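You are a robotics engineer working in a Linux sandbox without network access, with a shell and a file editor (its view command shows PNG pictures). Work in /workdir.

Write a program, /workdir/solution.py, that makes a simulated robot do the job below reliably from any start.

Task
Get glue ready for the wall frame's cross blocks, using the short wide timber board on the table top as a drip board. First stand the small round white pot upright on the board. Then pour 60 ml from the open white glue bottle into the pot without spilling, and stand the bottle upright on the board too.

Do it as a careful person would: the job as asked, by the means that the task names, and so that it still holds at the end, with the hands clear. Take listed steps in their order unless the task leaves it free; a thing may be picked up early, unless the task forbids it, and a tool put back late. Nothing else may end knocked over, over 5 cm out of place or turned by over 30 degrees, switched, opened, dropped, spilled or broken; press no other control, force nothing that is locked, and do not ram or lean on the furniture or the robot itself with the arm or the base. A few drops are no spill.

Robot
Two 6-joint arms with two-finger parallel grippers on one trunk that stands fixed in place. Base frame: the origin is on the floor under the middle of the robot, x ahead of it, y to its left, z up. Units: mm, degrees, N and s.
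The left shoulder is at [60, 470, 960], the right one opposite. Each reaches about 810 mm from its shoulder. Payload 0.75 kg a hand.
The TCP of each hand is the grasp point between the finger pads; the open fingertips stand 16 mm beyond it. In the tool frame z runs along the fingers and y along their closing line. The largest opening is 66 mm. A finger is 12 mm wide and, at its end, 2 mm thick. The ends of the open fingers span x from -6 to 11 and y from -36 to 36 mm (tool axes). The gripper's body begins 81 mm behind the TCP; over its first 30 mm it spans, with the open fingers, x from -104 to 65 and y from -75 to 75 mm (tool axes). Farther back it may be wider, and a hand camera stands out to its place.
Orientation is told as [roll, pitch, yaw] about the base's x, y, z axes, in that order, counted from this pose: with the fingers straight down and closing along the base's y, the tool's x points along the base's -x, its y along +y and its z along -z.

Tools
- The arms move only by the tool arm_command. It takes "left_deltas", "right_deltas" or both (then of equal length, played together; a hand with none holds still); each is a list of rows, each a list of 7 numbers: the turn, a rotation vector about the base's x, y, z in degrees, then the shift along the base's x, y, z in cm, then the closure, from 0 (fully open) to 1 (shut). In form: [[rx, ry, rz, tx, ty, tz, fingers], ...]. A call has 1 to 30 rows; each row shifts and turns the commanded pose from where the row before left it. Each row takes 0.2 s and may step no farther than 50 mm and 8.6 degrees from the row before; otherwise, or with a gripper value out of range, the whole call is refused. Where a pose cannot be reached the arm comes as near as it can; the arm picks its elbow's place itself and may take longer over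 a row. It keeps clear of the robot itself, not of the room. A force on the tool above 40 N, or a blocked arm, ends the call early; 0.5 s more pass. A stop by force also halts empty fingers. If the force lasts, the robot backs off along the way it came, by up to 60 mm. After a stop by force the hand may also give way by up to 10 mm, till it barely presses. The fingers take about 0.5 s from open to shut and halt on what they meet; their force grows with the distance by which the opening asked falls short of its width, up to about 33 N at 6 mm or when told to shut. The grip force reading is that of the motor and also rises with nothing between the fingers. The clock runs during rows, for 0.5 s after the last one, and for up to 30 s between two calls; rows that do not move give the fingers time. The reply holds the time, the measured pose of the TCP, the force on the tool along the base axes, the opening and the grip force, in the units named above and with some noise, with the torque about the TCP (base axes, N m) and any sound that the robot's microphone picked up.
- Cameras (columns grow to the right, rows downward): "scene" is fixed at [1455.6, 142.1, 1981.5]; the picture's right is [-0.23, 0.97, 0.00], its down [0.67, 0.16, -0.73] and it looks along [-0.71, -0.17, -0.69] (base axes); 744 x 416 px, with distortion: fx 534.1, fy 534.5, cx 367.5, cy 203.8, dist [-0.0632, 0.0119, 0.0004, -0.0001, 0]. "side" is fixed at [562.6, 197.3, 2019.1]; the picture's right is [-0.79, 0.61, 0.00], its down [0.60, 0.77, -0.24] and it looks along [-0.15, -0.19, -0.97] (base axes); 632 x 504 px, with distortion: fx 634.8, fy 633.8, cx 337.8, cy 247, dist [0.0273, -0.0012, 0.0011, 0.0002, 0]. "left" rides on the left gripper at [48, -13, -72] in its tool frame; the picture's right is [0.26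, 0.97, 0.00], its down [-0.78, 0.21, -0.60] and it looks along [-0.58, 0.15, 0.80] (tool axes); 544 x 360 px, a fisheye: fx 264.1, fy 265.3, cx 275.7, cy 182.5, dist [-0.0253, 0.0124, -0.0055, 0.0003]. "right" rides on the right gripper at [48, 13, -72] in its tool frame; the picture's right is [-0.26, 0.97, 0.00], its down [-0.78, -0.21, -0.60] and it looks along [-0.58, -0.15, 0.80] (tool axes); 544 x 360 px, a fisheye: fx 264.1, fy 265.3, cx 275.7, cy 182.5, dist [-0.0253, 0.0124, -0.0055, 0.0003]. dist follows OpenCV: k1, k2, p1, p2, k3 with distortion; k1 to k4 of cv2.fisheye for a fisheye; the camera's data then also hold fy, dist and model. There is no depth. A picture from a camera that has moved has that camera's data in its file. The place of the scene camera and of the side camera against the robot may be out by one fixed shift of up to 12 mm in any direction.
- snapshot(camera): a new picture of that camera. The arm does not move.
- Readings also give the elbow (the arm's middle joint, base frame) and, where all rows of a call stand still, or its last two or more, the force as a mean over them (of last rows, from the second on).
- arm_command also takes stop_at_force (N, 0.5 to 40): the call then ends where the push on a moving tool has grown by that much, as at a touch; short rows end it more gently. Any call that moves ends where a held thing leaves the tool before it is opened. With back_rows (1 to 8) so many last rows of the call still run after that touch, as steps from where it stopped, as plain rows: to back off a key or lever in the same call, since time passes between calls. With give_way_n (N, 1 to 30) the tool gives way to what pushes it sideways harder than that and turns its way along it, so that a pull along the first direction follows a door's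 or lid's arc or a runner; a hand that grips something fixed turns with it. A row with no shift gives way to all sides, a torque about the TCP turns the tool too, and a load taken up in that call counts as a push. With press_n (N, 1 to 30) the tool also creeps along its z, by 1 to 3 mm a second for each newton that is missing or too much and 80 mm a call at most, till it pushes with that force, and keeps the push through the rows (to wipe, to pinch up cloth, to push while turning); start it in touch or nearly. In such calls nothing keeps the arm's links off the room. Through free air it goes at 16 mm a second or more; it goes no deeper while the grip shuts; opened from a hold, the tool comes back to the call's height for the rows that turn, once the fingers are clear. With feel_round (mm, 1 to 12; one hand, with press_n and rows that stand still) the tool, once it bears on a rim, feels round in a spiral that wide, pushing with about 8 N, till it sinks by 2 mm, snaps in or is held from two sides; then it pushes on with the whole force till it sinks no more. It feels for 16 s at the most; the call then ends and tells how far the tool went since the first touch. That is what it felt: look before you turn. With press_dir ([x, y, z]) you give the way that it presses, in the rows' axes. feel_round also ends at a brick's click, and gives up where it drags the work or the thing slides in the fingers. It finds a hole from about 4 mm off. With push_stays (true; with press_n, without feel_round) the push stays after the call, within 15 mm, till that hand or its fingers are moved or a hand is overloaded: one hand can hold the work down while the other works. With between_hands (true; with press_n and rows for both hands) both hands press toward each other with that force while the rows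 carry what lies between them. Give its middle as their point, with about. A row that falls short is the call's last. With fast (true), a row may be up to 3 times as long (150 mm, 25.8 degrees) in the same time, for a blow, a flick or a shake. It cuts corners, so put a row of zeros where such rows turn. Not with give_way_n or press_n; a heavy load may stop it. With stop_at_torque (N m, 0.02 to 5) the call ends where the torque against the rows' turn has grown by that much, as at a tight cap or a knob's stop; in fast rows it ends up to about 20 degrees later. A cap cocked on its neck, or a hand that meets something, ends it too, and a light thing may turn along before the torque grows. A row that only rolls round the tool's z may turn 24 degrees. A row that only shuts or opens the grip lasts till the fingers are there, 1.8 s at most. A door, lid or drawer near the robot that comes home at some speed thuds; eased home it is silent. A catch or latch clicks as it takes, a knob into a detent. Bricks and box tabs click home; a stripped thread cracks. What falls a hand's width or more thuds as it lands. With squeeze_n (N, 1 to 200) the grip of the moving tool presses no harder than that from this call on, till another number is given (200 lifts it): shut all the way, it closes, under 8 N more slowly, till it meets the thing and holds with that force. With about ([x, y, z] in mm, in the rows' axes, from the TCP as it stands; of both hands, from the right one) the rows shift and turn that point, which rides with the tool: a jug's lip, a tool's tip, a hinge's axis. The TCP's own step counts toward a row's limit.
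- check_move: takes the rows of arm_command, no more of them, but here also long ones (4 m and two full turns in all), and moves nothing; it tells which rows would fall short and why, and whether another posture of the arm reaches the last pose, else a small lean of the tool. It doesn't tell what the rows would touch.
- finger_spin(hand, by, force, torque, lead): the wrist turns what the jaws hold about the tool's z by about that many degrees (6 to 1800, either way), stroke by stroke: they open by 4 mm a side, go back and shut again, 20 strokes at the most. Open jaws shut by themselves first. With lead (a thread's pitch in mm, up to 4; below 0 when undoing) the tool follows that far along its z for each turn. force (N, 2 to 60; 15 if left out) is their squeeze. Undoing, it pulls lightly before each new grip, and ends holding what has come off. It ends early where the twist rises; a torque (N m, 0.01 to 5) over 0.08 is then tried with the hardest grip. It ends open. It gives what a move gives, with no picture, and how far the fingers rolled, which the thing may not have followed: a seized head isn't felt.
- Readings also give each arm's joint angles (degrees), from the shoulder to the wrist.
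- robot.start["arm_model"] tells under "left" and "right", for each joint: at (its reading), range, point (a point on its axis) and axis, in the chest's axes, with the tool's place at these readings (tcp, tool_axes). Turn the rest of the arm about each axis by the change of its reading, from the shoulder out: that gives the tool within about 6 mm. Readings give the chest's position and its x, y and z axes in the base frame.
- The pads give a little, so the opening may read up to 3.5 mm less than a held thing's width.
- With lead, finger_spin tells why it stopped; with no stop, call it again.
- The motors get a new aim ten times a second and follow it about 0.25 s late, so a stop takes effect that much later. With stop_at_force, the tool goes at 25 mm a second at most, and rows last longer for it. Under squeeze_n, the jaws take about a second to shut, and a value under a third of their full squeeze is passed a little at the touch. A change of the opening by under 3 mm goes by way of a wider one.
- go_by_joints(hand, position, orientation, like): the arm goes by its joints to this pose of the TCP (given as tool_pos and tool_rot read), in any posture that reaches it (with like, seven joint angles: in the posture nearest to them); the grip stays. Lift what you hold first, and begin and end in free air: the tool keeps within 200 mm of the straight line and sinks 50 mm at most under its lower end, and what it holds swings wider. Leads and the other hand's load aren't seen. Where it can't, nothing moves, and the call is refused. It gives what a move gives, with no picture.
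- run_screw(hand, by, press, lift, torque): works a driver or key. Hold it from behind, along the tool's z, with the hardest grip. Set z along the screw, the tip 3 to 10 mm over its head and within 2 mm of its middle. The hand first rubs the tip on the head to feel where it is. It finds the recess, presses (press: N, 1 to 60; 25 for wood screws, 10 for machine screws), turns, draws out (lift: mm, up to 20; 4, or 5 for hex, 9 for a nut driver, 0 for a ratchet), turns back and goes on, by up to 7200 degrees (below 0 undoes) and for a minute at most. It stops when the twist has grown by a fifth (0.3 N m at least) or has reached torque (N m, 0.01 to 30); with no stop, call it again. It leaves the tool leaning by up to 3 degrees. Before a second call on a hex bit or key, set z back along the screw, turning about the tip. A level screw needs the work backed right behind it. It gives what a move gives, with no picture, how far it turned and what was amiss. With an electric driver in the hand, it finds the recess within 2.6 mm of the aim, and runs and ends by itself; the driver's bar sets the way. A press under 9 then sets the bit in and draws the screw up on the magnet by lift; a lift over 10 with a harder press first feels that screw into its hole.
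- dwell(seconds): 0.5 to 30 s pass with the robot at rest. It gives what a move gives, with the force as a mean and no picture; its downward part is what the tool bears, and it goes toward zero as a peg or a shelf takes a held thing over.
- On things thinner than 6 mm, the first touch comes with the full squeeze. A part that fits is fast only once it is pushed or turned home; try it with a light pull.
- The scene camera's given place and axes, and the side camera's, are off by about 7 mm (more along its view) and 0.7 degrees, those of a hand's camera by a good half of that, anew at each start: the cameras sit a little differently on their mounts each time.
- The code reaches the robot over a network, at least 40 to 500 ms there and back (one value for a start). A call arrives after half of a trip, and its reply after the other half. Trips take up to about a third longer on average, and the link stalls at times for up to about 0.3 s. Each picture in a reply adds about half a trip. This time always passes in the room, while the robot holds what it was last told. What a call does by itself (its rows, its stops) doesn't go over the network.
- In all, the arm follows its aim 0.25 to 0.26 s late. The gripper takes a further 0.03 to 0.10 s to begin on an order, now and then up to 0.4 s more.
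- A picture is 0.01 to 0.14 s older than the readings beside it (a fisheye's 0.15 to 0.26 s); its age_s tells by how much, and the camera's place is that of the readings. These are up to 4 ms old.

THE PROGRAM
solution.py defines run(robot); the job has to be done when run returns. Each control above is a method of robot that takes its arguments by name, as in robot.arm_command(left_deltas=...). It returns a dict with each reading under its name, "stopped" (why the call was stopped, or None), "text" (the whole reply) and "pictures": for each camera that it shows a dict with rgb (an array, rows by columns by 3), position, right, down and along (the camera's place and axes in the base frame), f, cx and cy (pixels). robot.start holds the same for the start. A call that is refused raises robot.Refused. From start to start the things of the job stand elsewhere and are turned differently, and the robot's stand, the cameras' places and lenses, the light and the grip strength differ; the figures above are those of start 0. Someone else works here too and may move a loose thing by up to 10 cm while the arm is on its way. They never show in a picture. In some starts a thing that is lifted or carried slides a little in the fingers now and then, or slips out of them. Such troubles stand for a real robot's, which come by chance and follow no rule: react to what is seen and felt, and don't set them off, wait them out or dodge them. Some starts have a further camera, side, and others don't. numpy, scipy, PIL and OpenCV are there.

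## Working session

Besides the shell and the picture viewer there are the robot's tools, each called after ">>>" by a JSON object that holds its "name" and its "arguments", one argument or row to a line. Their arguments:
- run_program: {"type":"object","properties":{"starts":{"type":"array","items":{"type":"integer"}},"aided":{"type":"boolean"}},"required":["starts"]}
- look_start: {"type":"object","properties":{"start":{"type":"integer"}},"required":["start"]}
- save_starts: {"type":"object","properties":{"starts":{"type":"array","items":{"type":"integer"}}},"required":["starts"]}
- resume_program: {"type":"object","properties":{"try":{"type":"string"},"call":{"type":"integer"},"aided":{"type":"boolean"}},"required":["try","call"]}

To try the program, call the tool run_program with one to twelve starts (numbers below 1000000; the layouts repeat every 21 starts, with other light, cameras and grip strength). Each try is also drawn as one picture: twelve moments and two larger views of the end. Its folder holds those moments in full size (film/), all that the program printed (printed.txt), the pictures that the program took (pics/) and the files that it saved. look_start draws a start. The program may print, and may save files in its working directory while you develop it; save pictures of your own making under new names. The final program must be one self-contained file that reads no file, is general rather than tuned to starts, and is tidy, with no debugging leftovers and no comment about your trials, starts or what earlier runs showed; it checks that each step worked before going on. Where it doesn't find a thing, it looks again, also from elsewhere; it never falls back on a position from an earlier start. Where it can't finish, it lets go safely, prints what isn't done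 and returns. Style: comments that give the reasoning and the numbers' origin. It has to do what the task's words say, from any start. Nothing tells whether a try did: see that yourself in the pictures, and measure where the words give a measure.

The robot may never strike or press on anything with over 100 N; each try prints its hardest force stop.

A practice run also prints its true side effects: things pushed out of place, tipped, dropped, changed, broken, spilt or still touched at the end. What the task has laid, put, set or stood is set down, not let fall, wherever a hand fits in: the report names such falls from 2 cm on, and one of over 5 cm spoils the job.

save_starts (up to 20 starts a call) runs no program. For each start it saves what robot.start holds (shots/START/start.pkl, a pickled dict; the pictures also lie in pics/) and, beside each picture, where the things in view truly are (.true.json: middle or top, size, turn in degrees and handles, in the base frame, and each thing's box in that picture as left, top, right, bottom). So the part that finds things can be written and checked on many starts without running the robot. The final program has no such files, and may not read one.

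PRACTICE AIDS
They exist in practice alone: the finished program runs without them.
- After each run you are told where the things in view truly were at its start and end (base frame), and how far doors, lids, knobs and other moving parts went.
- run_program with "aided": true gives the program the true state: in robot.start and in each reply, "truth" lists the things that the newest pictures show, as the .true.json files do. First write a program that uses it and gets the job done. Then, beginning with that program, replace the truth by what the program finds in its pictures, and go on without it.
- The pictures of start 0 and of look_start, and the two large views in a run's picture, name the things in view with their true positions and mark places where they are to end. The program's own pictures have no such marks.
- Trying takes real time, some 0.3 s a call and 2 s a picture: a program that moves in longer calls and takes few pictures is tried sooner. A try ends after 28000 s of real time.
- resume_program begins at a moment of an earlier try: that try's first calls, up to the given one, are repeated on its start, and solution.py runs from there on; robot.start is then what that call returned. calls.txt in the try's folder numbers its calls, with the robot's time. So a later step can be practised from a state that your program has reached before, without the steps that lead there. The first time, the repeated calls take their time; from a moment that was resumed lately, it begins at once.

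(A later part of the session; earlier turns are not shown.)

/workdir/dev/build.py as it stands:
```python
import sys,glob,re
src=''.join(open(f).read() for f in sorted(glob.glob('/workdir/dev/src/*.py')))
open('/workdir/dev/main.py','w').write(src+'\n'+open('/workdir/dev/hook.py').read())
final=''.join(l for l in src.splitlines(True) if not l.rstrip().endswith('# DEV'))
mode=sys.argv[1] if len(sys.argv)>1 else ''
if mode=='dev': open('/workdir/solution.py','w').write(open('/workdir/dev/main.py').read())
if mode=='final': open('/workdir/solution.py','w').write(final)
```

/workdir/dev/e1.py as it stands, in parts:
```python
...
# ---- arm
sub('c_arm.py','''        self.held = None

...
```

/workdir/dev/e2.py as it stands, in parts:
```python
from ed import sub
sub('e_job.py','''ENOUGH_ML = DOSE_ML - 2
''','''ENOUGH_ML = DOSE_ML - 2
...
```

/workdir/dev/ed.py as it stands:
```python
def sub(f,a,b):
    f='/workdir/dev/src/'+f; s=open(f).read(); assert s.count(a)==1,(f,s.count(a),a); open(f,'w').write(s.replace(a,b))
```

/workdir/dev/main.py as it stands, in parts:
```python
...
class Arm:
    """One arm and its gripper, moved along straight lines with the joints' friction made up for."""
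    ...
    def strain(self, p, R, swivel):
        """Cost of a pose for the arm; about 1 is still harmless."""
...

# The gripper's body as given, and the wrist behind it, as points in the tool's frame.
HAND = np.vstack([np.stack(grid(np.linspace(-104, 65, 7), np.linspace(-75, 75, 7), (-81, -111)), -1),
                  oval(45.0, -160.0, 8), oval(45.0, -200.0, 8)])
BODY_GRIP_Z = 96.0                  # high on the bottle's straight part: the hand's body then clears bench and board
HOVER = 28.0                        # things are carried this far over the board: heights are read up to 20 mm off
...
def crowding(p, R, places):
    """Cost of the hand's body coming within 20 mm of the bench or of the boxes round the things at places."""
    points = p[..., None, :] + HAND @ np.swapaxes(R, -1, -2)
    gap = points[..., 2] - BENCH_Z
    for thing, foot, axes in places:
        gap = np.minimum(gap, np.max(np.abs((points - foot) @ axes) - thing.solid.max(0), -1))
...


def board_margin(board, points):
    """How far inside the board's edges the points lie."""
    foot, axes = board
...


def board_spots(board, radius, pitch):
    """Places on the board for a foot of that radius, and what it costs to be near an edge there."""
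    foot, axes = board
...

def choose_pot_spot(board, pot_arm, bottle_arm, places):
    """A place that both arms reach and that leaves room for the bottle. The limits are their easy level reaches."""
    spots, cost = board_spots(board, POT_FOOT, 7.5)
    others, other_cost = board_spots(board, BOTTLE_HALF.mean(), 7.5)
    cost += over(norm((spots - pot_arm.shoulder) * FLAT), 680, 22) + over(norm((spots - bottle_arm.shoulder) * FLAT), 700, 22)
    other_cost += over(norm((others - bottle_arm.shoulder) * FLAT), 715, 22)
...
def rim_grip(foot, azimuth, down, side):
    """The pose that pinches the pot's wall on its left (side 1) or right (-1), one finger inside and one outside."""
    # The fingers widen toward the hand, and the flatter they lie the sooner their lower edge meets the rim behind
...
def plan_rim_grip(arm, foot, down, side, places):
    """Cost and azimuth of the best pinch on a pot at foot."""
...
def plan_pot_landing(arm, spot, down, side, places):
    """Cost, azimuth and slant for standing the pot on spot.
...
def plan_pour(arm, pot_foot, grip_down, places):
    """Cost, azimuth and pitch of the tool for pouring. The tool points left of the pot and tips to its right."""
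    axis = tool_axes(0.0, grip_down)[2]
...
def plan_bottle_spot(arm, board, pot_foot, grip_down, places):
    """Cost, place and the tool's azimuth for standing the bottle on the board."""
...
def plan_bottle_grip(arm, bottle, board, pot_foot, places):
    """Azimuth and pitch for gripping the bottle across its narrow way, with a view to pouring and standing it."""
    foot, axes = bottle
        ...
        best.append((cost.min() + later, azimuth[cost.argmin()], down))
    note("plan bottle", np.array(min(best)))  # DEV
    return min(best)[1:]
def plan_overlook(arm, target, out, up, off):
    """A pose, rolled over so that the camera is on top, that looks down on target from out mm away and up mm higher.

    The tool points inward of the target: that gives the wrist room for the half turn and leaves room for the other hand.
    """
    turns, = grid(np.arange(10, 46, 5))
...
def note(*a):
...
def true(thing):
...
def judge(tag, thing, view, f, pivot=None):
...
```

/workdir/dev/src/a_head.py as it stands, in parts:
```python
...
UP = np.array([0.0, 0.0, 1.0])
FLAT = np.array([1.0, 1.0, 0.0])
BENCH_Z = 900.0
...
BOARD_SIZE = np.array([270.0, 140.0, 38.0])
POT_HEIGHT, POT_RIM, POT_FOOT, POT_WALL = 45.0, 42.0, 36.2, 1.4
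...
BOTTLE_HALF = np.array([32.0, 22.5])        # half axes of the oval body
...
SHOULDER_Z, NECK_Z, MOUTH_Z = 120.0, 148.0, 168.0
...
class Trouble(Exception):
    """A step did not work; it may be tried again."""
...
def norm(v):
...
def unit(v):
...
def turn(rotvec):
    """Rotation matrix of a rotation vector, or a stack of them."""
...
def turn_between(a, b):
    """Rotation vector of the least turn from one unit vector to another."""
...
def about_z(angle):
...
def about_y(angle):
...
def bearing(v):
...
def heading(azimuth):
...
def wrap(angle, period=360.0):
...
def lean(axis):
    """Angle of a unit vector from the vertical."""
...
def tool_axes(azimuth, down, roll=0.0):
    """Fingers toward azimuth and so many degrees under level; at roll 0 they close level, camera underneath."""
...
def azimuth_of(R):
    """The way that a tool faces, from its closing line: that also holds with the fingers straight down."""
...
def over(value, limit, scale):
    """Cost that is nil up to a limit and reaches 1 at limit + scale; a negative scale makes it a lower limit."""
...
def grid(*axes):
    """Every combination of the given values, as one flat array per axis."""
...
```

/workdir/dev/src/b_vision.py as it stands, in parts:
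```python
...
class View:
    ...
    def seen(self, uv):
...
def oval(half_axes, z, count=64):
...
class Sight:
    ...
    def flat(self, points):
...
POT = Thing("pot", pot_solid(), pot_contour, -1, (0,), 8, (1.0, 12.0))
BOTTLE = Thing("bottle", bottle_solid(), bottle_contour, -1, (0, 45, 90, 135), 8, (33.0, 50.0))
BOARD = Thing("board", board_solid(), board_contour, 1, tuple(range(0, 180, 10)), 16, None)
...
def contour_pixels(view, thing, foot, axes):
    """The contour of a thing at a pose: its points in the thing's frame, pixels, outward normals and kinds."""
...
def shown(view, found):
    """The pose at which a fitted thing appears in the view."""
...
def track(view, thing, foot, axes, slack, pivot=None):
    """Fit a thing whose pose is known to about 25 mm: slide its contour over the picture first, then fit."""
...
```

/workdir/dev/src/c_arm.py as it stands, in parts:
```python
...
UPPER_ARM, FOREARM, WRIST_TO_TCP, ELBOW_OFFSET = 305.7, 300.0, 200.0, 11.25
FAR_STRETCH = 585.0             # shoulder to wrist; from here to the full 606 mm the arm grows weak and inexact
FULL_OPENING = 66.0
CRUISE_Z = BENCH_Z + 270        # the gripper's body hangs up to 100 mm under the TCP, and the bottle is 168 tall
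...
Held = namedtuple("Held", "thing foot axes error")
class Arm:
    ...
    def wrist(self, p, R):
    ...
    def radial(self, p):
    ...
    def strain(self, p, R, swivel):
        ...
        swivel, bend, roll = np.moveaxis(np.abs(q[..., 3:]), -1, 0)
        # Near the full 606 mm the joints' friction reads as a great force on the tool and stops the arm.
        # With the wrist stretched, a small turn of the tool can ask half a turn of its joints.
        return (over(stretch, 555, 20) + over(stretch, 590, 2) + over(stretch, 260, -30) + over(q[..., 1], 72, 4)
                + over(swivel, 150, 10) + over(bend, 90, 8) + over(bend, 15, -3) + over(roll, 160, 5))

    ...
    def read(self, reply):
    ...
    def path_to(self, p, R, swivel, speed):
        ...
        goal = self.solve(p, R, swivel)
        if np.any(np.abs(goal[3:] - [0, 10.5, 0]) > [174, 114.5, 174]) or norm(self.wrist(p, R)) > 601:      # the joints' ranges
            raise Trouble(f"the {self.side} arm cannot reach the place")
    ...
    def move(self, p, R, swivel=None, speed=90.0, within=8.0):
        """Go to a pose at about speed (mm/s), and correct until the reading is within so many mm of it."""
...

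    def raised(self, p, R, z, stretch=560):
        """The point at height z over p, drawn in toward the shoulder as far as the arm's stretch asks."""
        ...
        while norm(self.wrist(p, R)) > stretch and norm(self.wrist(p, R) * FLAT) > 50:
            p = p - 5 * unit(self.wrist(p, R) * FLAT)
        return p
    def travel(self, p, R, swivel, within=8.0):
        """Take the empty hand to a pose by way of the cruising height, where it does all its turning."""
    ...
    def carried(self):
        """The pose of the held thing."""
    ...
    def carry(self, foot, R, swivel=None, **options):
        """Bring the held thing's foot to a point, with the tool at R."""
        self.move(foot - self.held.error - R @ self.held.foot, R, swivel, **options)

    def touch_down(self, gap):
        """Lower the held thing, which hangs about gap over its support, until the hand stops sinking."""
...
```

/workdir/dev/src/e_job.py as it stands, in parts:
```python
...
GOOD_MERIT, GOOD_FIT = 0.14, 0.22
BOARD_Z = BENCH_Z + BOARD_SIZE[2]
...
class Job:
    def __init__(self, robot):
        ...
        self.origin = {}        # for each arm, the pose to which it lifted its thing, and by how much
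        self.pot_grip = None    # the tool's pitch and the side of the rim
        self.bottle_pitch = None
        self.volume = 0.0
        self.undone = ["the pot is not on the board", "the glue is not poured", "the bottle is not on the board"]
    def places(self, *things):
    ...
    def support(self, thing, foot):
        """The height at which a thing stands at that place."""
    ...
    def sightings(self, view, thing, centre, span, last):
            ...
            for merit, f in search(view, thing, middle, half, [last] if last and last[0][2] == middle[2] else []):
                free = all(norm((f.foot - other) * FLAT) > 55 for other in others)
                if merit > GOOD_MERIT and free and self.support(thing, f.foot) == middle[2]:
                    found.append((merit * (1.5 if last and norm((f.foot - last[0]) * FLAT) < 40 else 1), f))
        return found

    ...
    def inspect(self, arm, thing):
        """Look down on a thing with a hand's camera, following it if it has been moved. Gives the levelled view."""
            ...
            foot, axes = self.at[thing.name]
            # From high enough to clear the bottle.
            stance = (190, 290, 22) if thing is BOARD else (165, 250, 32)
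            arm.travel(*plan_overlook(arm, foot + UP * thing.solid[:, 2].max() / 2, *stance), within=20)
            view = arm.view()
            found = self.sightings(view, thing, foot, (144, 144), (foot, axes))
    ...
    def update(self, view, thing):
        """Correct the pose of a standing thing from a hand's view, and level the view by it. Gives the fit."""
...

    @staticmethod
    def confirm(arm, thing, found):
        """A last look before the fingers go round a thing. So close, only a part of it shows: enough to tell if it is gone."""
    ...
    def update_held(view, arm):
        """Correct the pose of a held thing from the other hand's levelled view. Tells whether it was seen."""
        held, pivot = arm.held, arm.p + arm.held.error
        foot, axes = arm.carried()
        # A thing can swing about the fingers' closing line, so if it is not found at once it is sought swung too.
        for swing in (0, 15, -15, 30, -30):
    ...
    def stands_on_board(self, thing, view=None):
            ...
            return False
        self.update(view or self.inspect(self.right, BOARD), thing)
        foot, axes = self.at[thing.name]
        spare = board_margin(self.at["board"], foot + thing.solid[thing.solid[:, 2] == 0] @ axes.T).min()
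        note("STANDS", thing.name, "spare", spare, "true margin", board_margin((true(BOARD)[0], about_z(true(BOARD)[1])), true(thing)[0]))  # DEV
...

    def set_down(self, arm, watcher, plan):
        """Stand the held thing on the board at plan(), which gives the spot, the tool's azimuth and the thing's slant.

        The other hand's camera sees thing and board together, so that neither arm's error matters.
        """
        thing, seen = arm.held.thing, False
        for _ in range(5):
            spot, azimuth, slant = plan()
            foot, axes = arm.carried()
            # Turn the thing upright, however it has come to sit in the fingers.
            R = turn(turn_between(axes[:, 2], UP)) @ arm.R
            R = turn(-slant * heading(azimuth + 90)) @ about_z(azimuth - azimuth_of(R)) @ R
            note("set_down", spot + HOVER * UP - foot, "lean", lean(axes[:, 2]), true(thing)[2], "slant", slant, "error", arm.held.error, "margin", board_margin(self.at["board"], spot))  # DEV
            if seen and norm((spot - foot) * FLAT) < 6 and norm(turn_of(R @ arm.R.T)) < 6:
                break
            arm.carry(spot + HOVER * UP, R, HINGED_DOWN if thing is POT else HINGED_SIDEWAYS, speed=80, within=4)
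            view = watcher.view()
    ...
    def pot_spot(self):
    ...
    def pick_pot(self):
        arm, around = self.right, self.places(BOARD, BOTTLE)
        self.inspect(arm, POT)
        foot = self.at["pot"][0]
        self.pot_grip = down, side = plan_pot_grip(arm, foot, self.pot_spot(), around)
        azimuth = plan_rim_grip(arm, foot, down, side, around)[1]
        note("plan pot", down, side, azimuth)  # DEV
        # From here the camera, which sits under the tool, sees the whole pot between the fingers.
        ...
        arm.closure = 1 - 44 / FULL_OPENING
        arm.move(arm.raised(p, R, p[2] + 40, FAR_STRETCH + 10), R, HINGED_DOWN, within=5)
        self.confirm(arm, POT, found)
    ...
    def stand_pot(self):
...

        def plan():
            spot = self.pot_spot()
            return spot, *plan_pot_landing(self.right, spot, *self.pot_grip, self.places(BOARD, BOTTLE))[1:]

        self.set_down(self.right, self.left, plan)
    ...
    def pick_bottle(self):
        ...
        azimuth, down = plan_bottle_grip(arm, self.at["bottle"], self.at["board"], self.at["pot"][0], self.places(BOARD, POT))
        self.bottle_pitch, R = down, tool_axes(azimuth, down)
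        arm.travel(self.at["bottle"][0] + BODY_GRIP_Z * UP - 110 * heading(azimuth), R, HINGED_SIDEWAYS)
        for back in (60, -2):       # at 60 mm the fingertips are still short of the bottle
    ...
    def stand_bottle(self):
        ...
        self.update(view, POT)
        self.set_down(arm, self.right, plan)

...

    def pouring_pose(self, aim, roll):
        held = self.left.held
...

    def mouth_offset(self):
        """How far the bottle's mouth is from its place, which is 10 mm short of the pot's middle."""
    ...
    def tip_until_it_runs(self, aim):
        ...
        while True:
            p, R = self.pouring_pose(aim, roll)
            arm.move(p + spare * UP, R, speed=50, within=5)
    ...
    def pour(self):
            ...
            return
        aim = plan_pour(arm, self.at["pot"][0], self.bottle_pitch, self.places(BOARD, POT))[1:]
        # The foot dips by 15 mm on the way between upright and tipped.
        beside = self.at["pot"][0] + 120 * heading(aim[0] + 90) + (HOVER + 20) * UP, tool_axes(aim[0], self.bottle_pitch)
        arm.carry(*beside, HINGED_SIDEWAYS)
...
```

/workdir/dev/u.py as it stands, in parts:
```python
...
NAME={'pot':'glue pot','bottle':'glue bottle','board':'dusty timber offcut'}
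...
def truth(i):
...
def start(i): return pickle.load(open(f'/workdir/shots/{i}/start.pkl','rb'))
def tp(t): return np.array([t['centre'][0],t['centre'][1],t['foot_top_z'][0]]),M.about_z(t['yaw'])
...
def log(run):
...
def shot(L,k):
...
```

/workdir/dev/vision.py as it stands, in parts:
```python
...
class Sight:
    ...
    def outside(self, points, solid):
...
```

View /workdir/dev/v.png

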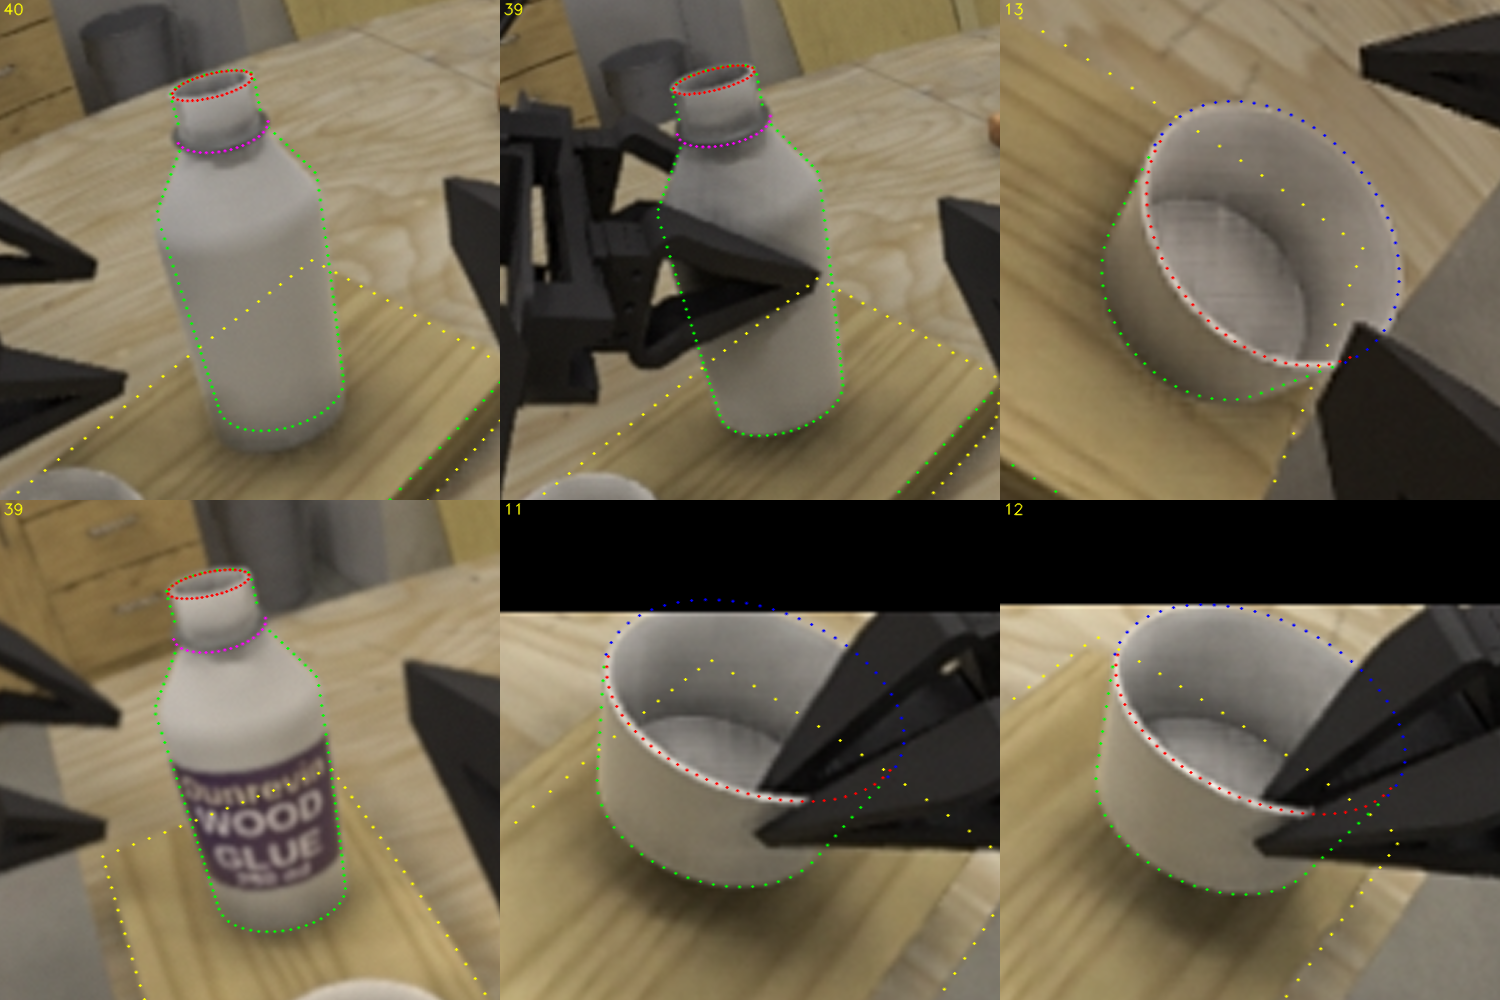

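```bash
cd /workdir/dev; cat > t5.py <<'EOF'
from u import *
import io,itertools; M._OUT=io.StringIO()
class Rb: pass
L=log('019_start2'); V={'left':shot(L,6),'right':shot(L,44)}
CAM={'left':(np.array([48.,-13,-72]),np.array([[0.26,0.97,0],[-0.78,0.21,-0.6],[-0.58,0.15,0.8]])),'right':(np.array([48.,13,-72]),np.array([[-0.26,0.97,0],[-0.78,-0.21,-0.6],[-0.58,-0.15,0.8]]))}
for v in V.values():
    n,lab=cv2.connectedComponents((v.free<0.5).astype(np.uint8)); m=np.isin(lab,[lab[300,100],lab[300,500],lab[200,150],lab[130,420],lab[5,5],lab[5,540]])&(v.free<0.5); v.free=(~m).astype(np.float32)
cv2.imwrite('v.png',np.hstack([v.free*255 for v in V.values()]))
def vis(side,p,R,items):
    v=V[side]; out=[]
    for tl in ([0,0,0],[5,0,0],[-5,0,0],[0,5,0],[0,-5,0]):
        Rt=M.turn(tl)@R; v.eye=p+Rt@CAM[side][0]; v.axes=CAM[side][1]@Rt.T
        out.append([v.seen(M.contour_pixels(v,th,f,A)[1]).mean() for th,f,A in items])
    return np.min(out,0)
cases=[]
for i in range(21):
    rb=Rb(); rb.start=start(i); R_,L_=M.Arm(rb,'right'),M.Arm(rb,'left'); th=truth(i); b=tp(th[NAME['board']]); bo=tp(th['glue bottle'])
    spot=M.choose_pot_spot(b,R_,L_,[(M.BOTTLE,*bo)]); pl=[(M.BOARD,*b),(M.POT,spot,np.eye(3))]
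    c2,bs,baz=M.plan_bottle_spot(L_,b,spot,10,pl); cases.append((R_,L_,b,spot,bs,baz))
for side in ('left','right'):
  for (out,up),off,h in itertools.product([(190,290),(220,260),(250,230),(220,320),(270,270)],(22,26,30,34),(19,) if side=='left' else (19,80)):
    r=[];st=[]
    for R_,L_,b,spot,bs,baz in cases:
        arm=L_ if side=='left' else R_
        p,R,sw=M.plan_overlook(arm,b[0]+h*M.UP,out,up,off); st.append(arm.strain(p,R,sw))
        r.append(vis(side,p,R,[(M.BOARD,*b),(M.POT,spot+28*M.UP,np.eye(3))] if side=='left' else [(M.BOARD,*b),(M.BOTTLE,bs+28*M.UP,M.about_z(baz)),(M.POT,spot,np.eye(3))]))
    r=np.array(r); print(side,out,up,off,h,'min',np.round(r.min(0)*100),'mean',np.round(r.mean(0)*100),'strain %.1f'%max(st))
EOF
python3 t5.py
```

```text
left 190 290 22 19 min [79. 78.] mean [84. 98.] strain 0.7
left 190 290 26 19 min [75. 76.] mean [79. 96.] strain 0.3
left 190 290 30 19 min [69. 70.] mean [73. 90.] strain 0.4
left 190 290 34 19 min [62. 63.] mean [69. 88.] strain 0.1
left 220 260 22 19 min [78. 83.] mean [83. 99.] strain 0.0
left 220 260 26 19 min [74. 80.] mean [78. 98.] strain 0.0
left 220 260 30 19 min [66. 74.] mean [72. 94.] strain 0.0
left 220 260 34 19 min [60. 74.] mean [68. 89.] strain 0.0
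left 250 230 22 19 min [77. 90.] mean [ 83. 100.] strain 0.0
left 250 230 26 19 min [74. 83.] mean [77. 99.] strain 0.0
left 250 230 30 19 min [68. 78.] mean [72. 97.] strain 0.0
left 250 230 34 19 min [58. 73.] mean [67. 93.] strain 0.0
left 220 320 22 19 min [80. 81.] mean [86. 99.] strain 0.5
left 220 320 26 19 min [76. 76.] mean [82. 98.] strain 0.1
left 220 320 30 19 min [75. 74.] mean [78. 97.] strain 0.1
left 220 320 34 19 min [68. 71.] mean [73. 94.] strain 0.2
left 270 270 22 19 min [80. 89.] mean [86. 99.] strain 0.0
left 270 270 26 19 min [77. 81.] mean [81. 99.] strain 0.0
left 270 270 30 19 min [74. 78.] mean [78. 99.] strain 0.0
left 270 270 34 19 min [66. 73.] mean [71. 97.] strain 0.0
right 190 290 22 19 min [78. 27. 86.] mean [85. 33. 95.] strain 0.5
right 190 290 22 80 min [81. 43. 91.] mean [84. 59. 99.] strain 21.7
right 190 290 26 19 min [77. 34. 85.] mean [82. 40. 95.] strain 0.4
right 190 290 26 80 min [ 76.  60. 100.] mean [ 82.  79. 100.] strain 3.7
right 190 290 30 19 min [74. 40. 86.] mean [79. 47. 98.] strain 0.2
right 190 290 30 80 min [72. 80. 96.] mean [ 82.  98. 100.] strain 2.2
right 190 290 34 19 min [67. 46. 90.] mean [77. 60. 98.] strain 0.3
right 190 290 34 80 min [70. 96. 82.] mean [ 81. 100.  94.] strain 1.5
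right 220 260 22 19 min [79. 26. 86.] mean [84. 31. 96.] strain 0.0
right 220 260 22 80 min [78. 43. 98.] mean [ 83.  52. 100.] strain 0.2
right 220 260 26 19 min [77. 33. 84.] mean [81. 37. 94.] strain 0.0
right 220 260 26 80 min [ 74.  51. 100.] mean [ 81.  69. 100.] strain 0.2
right 220 260 30 19 min [72. 39. 85.] mean [77. 44. 96.] strain 0.0
right 220 260 30 80 min [71. 69. 95.] mean [ 81.  95. 100.] strain 0.0
right 220 260 34 19 min [67. 45. 87.] mean [75. 52. 98.] strain 0.0
right 220 260 34 80 min [69. 90. 81.] mean [79. 99. 94.] strain 0.1
right 250 230 22 19 min [78. 32. 90.] mean [83. 39. 98.] strain 0.0
right 250 230 22 80 min [77. 43. 98.] mean [ 82.  50. 100.] strain 0.0
right 250 230 26 19 min [75. 41. 85.] mean [79. 47. 96.] strain 0.0
right 250 230 26 80 min [ 73.  51. 100.] mean [ 80.  68. 100.] strain 0.0
right 250 230 30 19 min [72. 38. 84.] mean [76. 49. 96.] strain 0.0
right 250 230 30 80 min [69. 69. 96.] mean [ 80.  96. 100.] strain 0.0
right 250 230 34 19 min [68. 45. 87.] mean [75. 51. 98.] strain 0.0
right 250 230 34 80 min [69. 91. 87.] mean [78. 99. 96.] strain 0.0
right 220 320 22 19 min [81. 32. 91.] mean [ 86.  38. 100.] strain 0.2
right 220 320 22 80 min [81. 49. 96.] mean [ 85.  72. 100.] strain 3.6
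right 220 320 26 19 min [78. 39. 97.] mean [ 84.  47. 100.] strain 0.1
right 220 320 26 80 min [ 80.  76. 100.] mean [ 85.  96. 100.] strain 2.1
right 220 320 30 19 min [ 76.  47. 100.] mean [ 81.  61. 100.] strain 0.3
right 220 320 30 80 min [ 77. 100. 100.] mean [ 86. 100. 100.] strain 1.2
right 220 320 34 19 min [ 73.  63. 100.] mean [ 81.  82. 100.] strain 0.1
right 220 320 34 80 min [ 77. 100.  83.] mean [ 86. 100.  98.] strain 0.6
right 270 270 22 19 min [ 80.  30. 100.] mean [ 86.  35. 100.] strain 0.0
right 270 270 22 80 min [ 80.  48. 100.] mean [ 84.  62. 100.] strain 0.0
right 270 270 26 19 min [ 79.  38. 100.] mean [ 83.  43. 100.] strain 0.0
right 270 270 26 80 min [ 79.  67. 100.] mean [ 85.  90. 100.] strain 0.0
right 270 270 30 19 min [ 76.  45. 100.] mean [ 81.  52. 100.] strain 0.0
right 270 270 30 80 min [ 76.  96. 100.] mean [ 84. 100. 100.] strain 0.0
right 270 270 34 19 min [ 73.  57. 100.] mean [ 80.  72. 100.] strain 0.0
right 270 270 34 80 min [74. 90. 91.] mean [83. 99. 99.] strain 0.0[ WARN:0@1.418] global loadsave.cpp:1063 imwrite_ Unsupported depth image for selected encoder is fallbacked to CV_8U.
```

```bash
cd /workdir/dev; cat > src/d_plan.py <<'EOF'
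# ---------------------------------------------------------------- planning

# The gripper's body as given, and the wrist behind it, as points in the tool's frame.
HAND = np.vstack([np.stack(grid(np.linspace(-104, 65, 7), np.linspace(-75, 75, 7), (-81, -111)), -1),
                  oval(45.0, -160.0, 8), oval(45.0, -200.0, 8)])
BODY_GRIP_Z = 96.0      # high on the bottle's straight part: the hand's body then clears bench and board
HOVER = 28.0            # things are carried this far over the board: heights are read up to 20 mm off
# Wrist postures. The bottle's arm keeps its wrist hinged sideways, which leaves the last joint room to pour.
HINGED_DOWN, HINGED_SIDEWAYS = 0.0, 70.0


def crowding(p, R, places):
    """Cost of the hand's body coming within 20 mm of the bench or of the boxes round the things at places."""
    points = p[..., None, :] + HAND @ np.swapaxes(R, -1, -2)
    gap = points[..., 2] - BENCH_Z
    for thing, foot, axes in places:
        gap = np.minimum(gap, np.max(np.abs((points - foot) @ axes) - thing.solid.max(0), -1))
    return over(gap.min(-1), 20, -6)


def board_margin(board, points):
    """How far inside the board's edges the points lie."""
    foot, axes = board
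    return np.min(BOARD_SIZE[:2] / 2 - np.abs((points - foot) @ axes)[..., :2], -1)


def board_spots(board, radius):
    """Places on the board for a foot of that radius, and what it costs to be near an edge there."""
    foot, axes = board
    spots = foot + np.stack(grid(np.arange(-105, 106, 7.5), np.arange(-30, 31, 7.5), [BOARD_SIZE[2]]), -1) @ axes.T
    spare = board_margin(board, spots) - radius
    keep = spare >= 9       # things are set down to within about that much
    return spots[keep], over(spare[keep], 33, -12) + over(spare[keep], 15, -4)


def nearness(distance):
    """Cost of the bottle standing so far from the pot. They would touch at 65 to 74 mm, as the oval is turned."""
    return over(distance, 120, -22) + over(distance, 90, -4)


def choose_pot_spot(board, pot_arm, bottle_arm, places):
    """A place that both arms reach and that leaves room for the bottle.

    With level fingers an arm reaches 715 mm from its shoulder with ease and 770 mm at its far stretch.
    """
    def level_reach(points):
        distance = norm((points - bottle_arm.shoulder) * FLAT)
        return over(distance, 715, 25) + over(distance, 768, 4)

    spots, cost = board_spots(board, POT_FOOT)
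    others, other_cost = board_spots(board, BOTTLE_HALF.mean())
    cost += over(norm((spots - pot_arm.shoulder) * FLAT), 680, 22) + level_reach(spots)
    cost += sum(over(norm((spots - foot) * FLAT), 100, -6) for _, foot, _ in places)
    cost += np.min(other_cost + level_reach(others) + nearness(norm(spots[:, None] - others)), 1)
    return spots[np.argmin(cost + norm(spots - board[0]) / 1000)]


def upright_axes(held, azimuth, slant=0.0):
    """The tool's axes that face azimuth and hold a thing upright, however it sits in the fingers; then raised by slant."""
    R = tool_axes(0.0, 0.0)
    R = turn(turn_between(R @ held.axes[:, 2], UP)) @ R
    return about_z(azimuth) @ about_y(-slant) @ about_z(-azimuth_of(R)) @ R


def plan_landing(arm, held, spots, spot_cost, places):
    """Cost, spot and tool's axes for standing a held thing on the best of spots.

    To reach far, the fingers are raised by a slant: the thing then lands on the edge of its foot and settles.
    The bottle would topple from 28 degrees, the squat pot from 60.
    """
    swivel, easy_turn, easy_slant = (HINGED_DOWN, 0, 10.0) if held.thing is POT else (HINGED_SIDEWAYS, 20, 3.5)
    plans = []
    for turned, slant in zip(*grid(np.arange(-36, 37, 6), np.arange(0, 2.6, 0.5) * easy_slant)):
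        R = upright_axes(held, arm.radial(spots) + turned, slant)
        p = spots - R @ held.foot
        cost = spot_cost + arm.strain(p - held.error + HOVER * UP, R, swivel)
        cost += ((turned - easy_turn) / 40)**2 + (slant / easy_slant)**2
        best = np.argsort(cost)[:12]        # the hand's room is costly to work out
        cost = cost[best] + crowding(p[best], R[best], places)
        plans.append((cost.min(), spots[best[cost.argmin()]], R[best[cost.argmin()]]))
    return min(plans, key=lambda plan: plan[0])


def plan_bottle_landing(arm, held, board, pot_foot, places, hovering_at=None):
    spots, cost = board_spots(board, BOTTLE_HALF.mean())
    cost += nearness(norm((spots - pot_foot) * FLAT))
    if hovering_at is not None:     # among spots that are as good, stay
        cost += np.minimum(norm((spots - hovering_at) * FLAT), 20) / 40
    return plan_landing(arm, held, spots, cost, places)


def rim_grip(foot, azimuth, down, side):
    """The pose that pinches the pot's wall on its left (side 1) or right (-1), one finger inside and one outside."""
    # The fingers widen toward the hand, and the flatter they lie the sooner their lower edge meets the rim behind
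    # the pinch. So they go in a little ahead of the pot's middle, and less deep when flat.
    z = POT_HEIGHT + np.interp(down, [30, 45, 55], [3, -2, -7])
    p = foot + UP * z + heading(azimuth + 90 * side) * (POT_RIM - 2.5) + heading(azimuth) * 6
    return p, turn(-7 * side * heading(azimuth)) @ tool_axes(azimuth, down)       # the wall flares by 7 degrees


def plan_pot_grip(arm, foot, spot, places):
    """Azimuth, pitch and side of a pinch that also suits standing the pot on spot. Steep is safe, flat reaches far."""
    turns, plans = np.arange(-40.0, 41, 5), []
    for down, side in itertools.product(range(30, 66, 5), (-1, 1)):
        p, R = rim_grip(foot, arm.radial(foot) + turns, down, side)
        cost = arm.strain(p, R, HINGED_DOWN) + crowding(p, R, places) + (turns / 40)**2
        held = Held(POT, (foot - p[0]) @ R[0], R[0].T, np.zeros(3))
        cost += plan_landing(arm, held, spot[None], 0.0, places)[0] + over(down, 62, -15) + over(down, 55, -3.5)
        plans.append((cost.min(), arm.radial(foot) + turns[cost.argmin()], down, side))
    return min(plans)[1:]


def pour_pose(rim, held, azimuth, down, roll):
    """The tool's pose at a roll, for the bottle as it is held.

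    Drips fall straight down and a full stream lands 20 mm ahead, so the mouth stays 10 mm short of the middle
    of the rim. It comes down as the bottle tips, at the rate that a pure roll gives, to 36 mm over the rim.
    """
    R = tool_axes(azimuth, down, roll)
    along = R @ held.axes[:, 2]
    foot_clear = MOUTH_Z * along[..., 2] + BOTTLE_HALF[1] * norm(along * FLAT) + 22 - POT_HEIGHT
    height = np.maximum(36 + 1.15 * np.maximum(93 - lean(along), 0), foot_clear)
    mouth = rim - 10 * unit(along * FLAT) + UP * height[..., None]
    return mouth - MOUTH_Z * along - R @ held.foot - held.error, R


def plan_pour(arm, held, pot_foot, places):
    """Cost, azimuth and pitch of the tool for pouring. The tool points left of the pot and tips to its right."""
    grip_down = lean(upright_axes(held, 0.0)[:, 2]) - 90
    turns, down = grid(np.arange(10, 51, 5), np.arange(5, 31, 5))
    azimuth, cost = arm.radial(pot_foot) + turns, ((down - grip_down) / 15)**2 + ((turns - 28) / 20)**2
    for roll in (70.0, 100.0):
        p, R = pour_pose(pot_foot + UP * POT_HEIGHT, held, azimuth, down, roll)
        cost += (arm.strain(p, R, HINGED_SIDEWAYS) + crowding(p + held.error, R, places)) / 2
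    return cost.min(), azimuth[cost.argmin()], down[cost.argmin()]


def plan_bottle_grip(arm, bottle, board, pot_foot, places):
    """Azimuth and pitch for gripping the bottle across its narrow way, with a view to pouring and standing it."""
    foot, axes = bottle
    end, skew = grid((0, 180), np.arange(-35, 36, 5))
    azimuth, plans = bearing(axes[:, 0]) + end + skew, []
    for down in (5.0, 10.0, 15.0, 20.0, 25.0):
        p, R = foot + UP * BODY_GRIP_Z, tool_axes(azimuth, down)
        # Skewed by 35 degrees the bottle is 52 mm wide, which still leaves 7 mm beside each finger.
        cost = (skew / 18)**2 + over(down, 20, -12) + over(down, 20, 8)
        for back in (0, 55, 110):
            pose = p - heading(azimuth) * back, R
            cost += (arm.strain(*pose, HINGED_SIDEWAYS) + crowding(*pose, places)) / 2
        in_tool = tool_axes(0.0, down).T
        held = Held(BOTTLE, -BODY_GRIP_Z * in_tool[:, 2], in_tool, np.zeros(3))
        cost += plan_pour(arm, held, pot_foot, places)[0] + plan_bottle_landing(arm, held, board, pot_foot, places)[0]
        plans.append((cost.min(), azimuth[cost.argmin()], down))
    note("plan bottle", np.array(min(plans)))  # DEV
    return min(plans)[1:]


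def plan_overlook(arm, target, out, up, off):
    """A pose, rolled over so that the camera is on top, that looks down on target from out mm away and up mm higher.

    The tool points inward of the target: that gives the wrist room for the half turn and leaves room for the other hand.
    """
    turns, = grid(np.arange(10, 46, 5))
    azimuth = arm.radial(target) + arm.inward * turns
    # The picture spans from the tool's own direction to 76 degrees off it, and the fingertips show at 28. At off 32
    # the target shows between them; a wide thing needs the clear field over them.
    R = tool_axes(azimuth, np.degrees(np.arctan2(up, out)) - off, 180.0)
    p = target - heading(azimuth) * out + UP * up - R @ [48.0, 0.0, -72.0]
    best = np.argmin(arm.strain(p, R, 60.0 * arm.inward) + ((turns - 25) / 15)**2)
    return p[best], R[best], 60.0 * arm.inward
EOF
cat > e3.py <<'EOF'
from ed import sub
f='e_job.py'
sub(f,'''        self.pot_grip = None    # the tool's pitch and the side of the rim
        self.bottle_pitch = None
''','')
sub(f,'''                free = all(norm((f.foot - other) * FLAT) > 55 for other in others)
                if merit > GOOD_MERIT and free and self.support(thing, f.foot) == middle[2]:
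                    found.append((merit * (1.5 if last and norm((f.foot - last[0]) * FLAT) < 40 else 1), f))
''','''                if last and norm((f.foot - last[0]) * FLAT) < 40:     # there, a good contour is proof enough
                    merit = max(1.5 * merit, f.quality * GOOD_MERIT / GOOD_FIT)
                free = all(norm((f.foot - other) * FLAT) > 55 for other in others)
                if merit > GOOD_MERIT and free and self.support(thing, f.foot) == middle[2]:
                    found.append((merit, f))
''')
sub(f,'''            # From high enough to clear the bottle.
            stance = (190, 290, 22) if thing is BOARD else (165, 250, 32)
            arm.travel(*plan_overlook(arm, foot + UP * thing.solid[:, 2].max() / 2, *stance), within=20)
''','''            # From high enough to clear the bottle. The board's picture also takes in a bottle that hangs over it.
            height, out, up = (80, 250, 260) if thing is BOARD else (thing.solid[:, 2].max() / 2, 165, 250)
            arm.travel(*plan_overlook(arm, foot + UP * height, out, up, 31), within=20)
''')
sub(f,'''        self.update(view or self.inspect(self.right, BOARD), thing)
        foot, axes = self.at[thing.name]
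''','''        foot, axes = self.update_on_board(view or self.inspect(self.right, BOARD), thing)
''')
sub(f,'''    @staticmethod
    def confirm(''','''    def update_on_board(self, view, thing):
        """Correct and give the pose of a thing that stands on the board, from a view that is levelled by the board."""
        f = track(view, thing, *self.at[thing.name], (15, 15, 8, 2, 2, 8))
        judge("on board", thing, view, f)  # DEV
        if f.quality < GOOD_FIT:
            raise Trouble(f"the {thing.name} is not where it was")
        ray = shown(view, f)[0] - view.eye      # where the line of sight to its foot meets the board
        self.at[thing.name] = (view.eye + ray * (BOARD_Z - view.eye[2]) / ray[2]) * FLAT + BOARD_Z * UP, f.axes
        return self.at[thing.name]

    @staticmethod
    def confirm(''')
a=open('src/'+f).read(); i=a.index('    def set_down('); j=a.index('        foot, axes = arm.carried()\n        arm.touch_down(')
sub(f,a[i:j],'''    def set_down(self, arm, watcher, plan):
        """Stand the held thing on the board; plan() gives the landing as things stand at the moment.

        The other hand's camera sees thing and board together, so that neither arm's error matters.
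        """
        thing, seen = arm.held.thing, False
        for _ in range(5):
            _, spot, R = plan()
            note("set_down", spot + HOVER * UP - arm.carried()[0], "lean", lean(arm.carried()[1][:, 2]), true(thing)[2], "slant", lean(R @ arm.held.axes[:, 2]), "error", arm.held.error, "margin", board_margin(self.at["board"], spot), "stretch", norm(arm.wrist(spot + HOVER * UP - arm.held.error - R @ arm.held.foot, R)))  # DEV
            if seen and norm((spot - arm.carried()[0]) * FLAT) < 6 and lean(arm.R @ R[2]) < 5:
                break
            arm.carry(spot + HOVER * UP, R, HINGED_DOWN if thing is POT else HINGED_SIDEWAYS, speed=80, within=4)
            view = watcher.view()
            self.update(view, BOARD)
            seen = self.update_held(view, arm)
''')
sub(f,'''        self.pot_grip = down, side = plan_pot_grip(arm, foot, self.pot_spot(), around)
        azimuth = plan_rim_grip(arm, foot, down, side, around)[1]
''','''        azimuth, down, side = plan_pot_grip(arm, foot, self.pot_spot(), self.places(BOARD, BOTTLE))
''')
sub(f,"        arm, around = self.right, self.places(BOARD, BOTTLE)\n","        arm = self.right\n")
sub(f,'''            spot = self.pot_spot()
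            return spot, *plan_pot_landing(self.right, spot, *self.pot_grip, self.places(BOARD, BOTTLE))[1:]
''','''            return plan_landing(self.right, self.right.held, self.pot_spot()[None], 0.0, self.places(BOARD, BOTTLE))
''')
sub(f,"        self.bottle_pitch, R = down, tool_axes(azimuth, down)\n","        R = tool_axes(azimuth, down)\n")
a=open('src/'+f).read(); i=a.index('        def plan():\n            return *plan_bottle_spot'); j=a.index('        self.set_down(arm, self.right, plan)')
sub(f,a[i:j],'''        view = self.inspect(self.right, BOARD)
        self.update_on_board(view, POT)
        if board_margin(self.at["board"], arm.carried()[0]) > -60:      # then it is in the picture
            self.update_held(view, arm)

        def plan():
            return plan_bottle_landing(arm, arm.held, self.at["board"], self.at["pot"][0], self.places(BOARD, POT), arm.carried()[0])

''')
a=open('src/'+f).read(); i=a.index('    def pouring_pose('); j=a.index('    def mouth_offset(')
sub(f,a[i:j],'')
sub(f,"self.pouring_pose(aim, roll)",'pour_pose(self.at["pot"][0] + POT_HEIGHT * UP, arm.held, *aim, roll)')
sub(f,'plan_pour(arm, self.at["pot"][0], self.bottle_pitch, self.places(BOARD, POT))','plan_pour(arm, arm.held, self.at["pot"][0], self.places(BOARD, POT))')
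sub(f,'tool_axes(aim[0], self.bottle_pitch)','upright_axes(arm.held, aim[0])')
sub('c_arm.py','''        """Bring the held thing's foot to a point, with the tool at R."""
        self.move(foot - self.held.error - R @ self.held.foot, R, swivel, **options)
''','''        """Bring the held thing's foot to a point, or as near as the arm reaches, with the tool at R."""
        p = foot - self.held.error - R @ self.held.foot
        self.move(self.raised(p, R, p[2], LAST_STRETCH), R, swivel, **options)
''')
sub('c_arm.py','''FAR_STRETCH = 585.0             # shoulder to wrist; from here to the full 606 mm the arm grows weak and inexact
''','''# From shoulder to wrist. Near the full 606 mm the joints' friction reads as a great force on the tool and stops the arm.
EASY_STRETCH, FAR_STRETCH, LAST_STRETCH = 555.0, 588.0, 598.0
''')
sub('c_arm.py','''        # Near the full 606 mm the joints' friction reads as a great force on the tool and stops the arm.
''','')
sub('c_arm.py','over(stretch, 555, 20) + over(stretch, 590, 2) + over(stretch, 260, -30) + over(q[..., 1], 72, 4)\n                +','over(stretch, EASY_STRETCH, 20) + over(stretch, FAR_STRETCH, 2.5) + over(stretch, 260, -30)\n                + over(q[..., 1], 72, 4) +')
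sub('c_arm.py','stretch=560','stretch=EASY_STRETCH')
sub('c_arm.py','p = p - 5 * unit(self.wrist(p, R) * FLAT)','p = p - 2 * unit(self.wrist(p, R) * FLAT)')
sub('c_arm.py','norm(self.wrist(p, R)) > 601','norm(self.wrist(p, R)) > 602')
sub(f,'FAR_STRETCH + 10','LAST_STRETCH')
EOF
python3 e3.py; python3 build.py dev
cat > t4.py <<'EOF'
from u import *
import io; M._OUT=io.StringIO()
class Rb: pass
for i in range(21):
    rb=Rb(); rb.start=start(i); R_,L_=M.Arm(rb,'right'),M.Arm(rb,'left'); th=truth(i); b=tp(th[NAME['board']]); po=tp(th['glue pot']); bo=tp(th['glue bottle'])
    spot=M.choose_pot_spot(b,R_,L_,[(M.BOTTLE,*bo)]); pl=[(M.BOARD,*b),(M.POT,spot,np.eye(3))]
    t=time.time(); g=M.plan_pot_grip(R_,po[0],spot,[(M.BOARD,*b),(M.BOTTLE,*bo)]); t1=time.time()-t
    p,R=M.rim_grip(po[0],*g); h=M.Held(M.POT,(po[0]-p)@R,R.T,np.zeros(3)); c,_,R2=M.plan_landing(R_,h,spot[None],0.,[(M.BOARD,*b),(M.BOTTLE,*bo)])
    pot='pot d%d s%d slant %d str %d %d'%(g[1],g[2],round(M.lean(R2@h.axes[:,2])),M.norm(R_.wrist(p,R)),M.norm(R_.wrist(spot+28*M.UP-R2@h.foot,R2)))
    t=time.time(); az,down=M.plan_bottle_grip(L_,bo,b,spot,pl); t2=time.time()-t; R=M.tool_axes(az,down); s0=M.norm(L_.wrist(bo[0]+96*M.UP,R)); skew=M.wrap(az-M.bearing(bo[1][:,0]),180)
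    A=M.tool_axes(0.,down).T; h=M.Held(M.BOTTLE,-96*A[:,2],A,np.zeros(3))
    c,paz,pd=M.plan_pour(L_,h,spot,pl)
    s1=[int(M.norm(L_.wrist(*M.pour_pose(spot+45*M.UP,h,paz,pd,r)))) for r in (62.,80.,100.)]
    c2,bs,R=M.plan_bottle_landing(L_,h,b,spot,pl); s2=M.norm(L_.wrist(bs+28*M.UP-R@h.foot,R))
    print(i,pot,'margin %d'%M.board_margin(b,spot),'| grip d%d skew %d str %d |'%(down,skew,s0),'pour %.1f turn %d d%d'%(c,paz-L_.radial(spot),pd),s1,'| stand %.1f margin %d dist %d turn %d slant %d str %d'%(c2,M.board_margin(b,bs),M.norm(bs-spot),M.wrap(M.azimuth_of(R)-L_.radial(bs)),round(M.lean(R@h.axes[:,2])),s2),'%.1f %.1f s'%(t1,t2))
EOF
python3 t4.py
```

```text
0 pot d55 s-1 slant 20 str 486 568 margin 52 | grip d20 skew 0 str 419 | pour 0.1 turn 30 d25 [437, 437, 447] | stand 0.2 margin 69 dist 135 turn 18 slant 0 str 519 0.6 0.5 s
1 pot d55 s-1 slant 10 str 501 559 margin 62 | grip d15 skew 15 str 508 | pour 0.1 turn 25 d15 [554, 555, 562] | stand 1.2 margin 52 dist 100 turn 18 slant 0 str 504 0.7 0.4 s
2 pot d55 s-1 slant 10 str 518 562 margin 69 | grip d20 skew 0 str 498 | pour 0.1 turn 30 d25 [495, 496, 506] | stand 0.0 margin 60 dist 120 turn 18 slant 0 str 420 0.8 0.5 s
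3 pot d55 s-1 slant 5 str 417 552 margin 62 | grip d15 skew 0 str 415 | pour 0.5 turn 25 d15 [564, 564, 572] | stand 1.2 margin 52 dist 100 turn 18 slant 0 str 544 0.7 0.4 s
4 pot d55 s-1 slant 15 str 468 573 margin 60 | grip d20 skew 0 str 448 | pour 0.1 turn 30 d25 [457, 458, 468] | stand 0.2 margin 62 dist 135 turn 18 slant 0 str 535 0.6 0.4 s
5 pot d45 s1 slant 5 str 592 554 margin 69 | grip d20 skew 0 str 499 | pour 0.1 turn 30 d25 [505, 506, 516] | stand 0.0 margin 62 dist 120 turn 18 slant 0 str 440 0.8 0.5 s
6 pot d65 s-1 slant 0 str 437 398 margin 52 | grip d5 skew 0 str 457 | pour 0.8 turn 25 d10 [566, 566, 572] | stand 8.8 margin 39 dist 94 turn -12 slant 4 str 587 0.7 0.4 s
7 pot d65 s-1 slant 0 str 450 555 margin 67 | grip d15 skew 0 str 442 | pour 0.0 turn 30 d15 [541, 541, 548] | stand 1.3 margin 55 dist 120 turn 6 slant 0 str 572 0.7 0.5 s
8 pot d55 s-1 slant 0 str 527 556 margin 69 | grip d20 skew 5 str 544 | pour 0.3 turn 25 d20 [549, 550, 559] | stand 0.0 margin 60 dist 120 turn 18 slant 0 str 484 0.8 0.5 s
9 pot d55 s-1 slant 5 str 550 556 margin 52 | grip d5 skew 0 str 470 | pour 0.8 turn 25 d10 [567, 567, 573] | stand 12.4 margin 40 dist 92 turn -12 slant 7 str 588 0.7 0.6 s
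10 pot d55 s-1 slant 15 str 494 569 margin 52 | grip d20 skew 0 str 499 | pour 0.1 turn 30 d25 [514, 516, 525] | stand 0.8 margin 55 dist 109 turn 6 slant 0 str 560 0.7 0.5 s
11 pot d55 s-1 slant 10 str 534 561 margin 69 | grip d20 skew 0 str 329 | pour 0.1 turn 30 d25 [500, 501, 511] | stand 0.0 margin 67 dist 127 turn 18 slant 0 str 438 0.7 0.5 s
12 pot d55 s1 slant 15 str 517 566 margin 59 | grip d20 skew 0 str 539 | pour 0.1 turn 30 d25 [424, 425, 434] | stand 0.0 margin 62 dist 135 turn 18 slant 0 str 378 0.8 0.5 s
13 pot d60 s-1 slant 0 str 430 541 margin 59 | grip d15 skew 0 str 461 | pour 0.0 turn 30 d15 [540, 539, 546] | stand 4.4 margin 47 dist 106 turn -6 slant 2 str 584 0.7 0.4 s
14 pot d55 s-1 slant 10 str 386 557 margin 55 | grip d10 skew 0 str 433 | pour 2.5 turn 25 d15 [577, 579, 586] | stand 1.8 margin 52 dist 94 turn 12 slant 0 str 552 1.0 0.6 s
15 pot d55 s-1 slant 5 str 389 557 margin 55 | grip d10 skew 0 str 369 | pour 1.4 turn 25 d10 [572, 571, 577] | stand 7.6 margin 37 dist 87 turn 18 slant 0 str 549 0.8 0.5 s
16 pot d55 s-1 slant 10 str 455 563 margin 67 | grip d20 skew 0 str 422 | pour 0.1 turn 30 d25 [514, 515, 525] | stand 0.0 margin 62 dist 127 turn 18 slant 0 str 448 0.7 0.4 s
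17 pot d55 s1 slant 5 str 527 560 margin 62 | grip d15 skew 0 str 394 | pour 0.2 turn 25 d15 [558, 558, 566] | stand 1.2 margin 52 dist 100 turn 18 slant 0 str 528 0.5 0.4 s
18 pot d65 s-1 slant 0 str 424 520 margin 55 | grip d5 skew 0 str 481 | pour 1.0 turn 25 d10 [567, 566, 572] | stand 3.4 margin 45 dist 90 turn 18 slant 0 str 551 0.5 0.5 s
19 pot d55 s1 slant 15 str 521 580 margin 52 | grip d20 skew 0 str 438 | pour 0.1 turn 30 d25 [515, 516, 526] | stand 0.0 margin 62 dist 142 turn 18 slant 0 str 456 0.7 0.4 s
20 pot d55 s1 slant 15 str 521 577 margin 52 | grip d20 skew 0 str 434 | pour 0.1 turn 30 d25 [484, 486, 495] | stand 0.2 margin 62 dist 122 turn 18 slant 0 str 546 0.7 0.4 s
```

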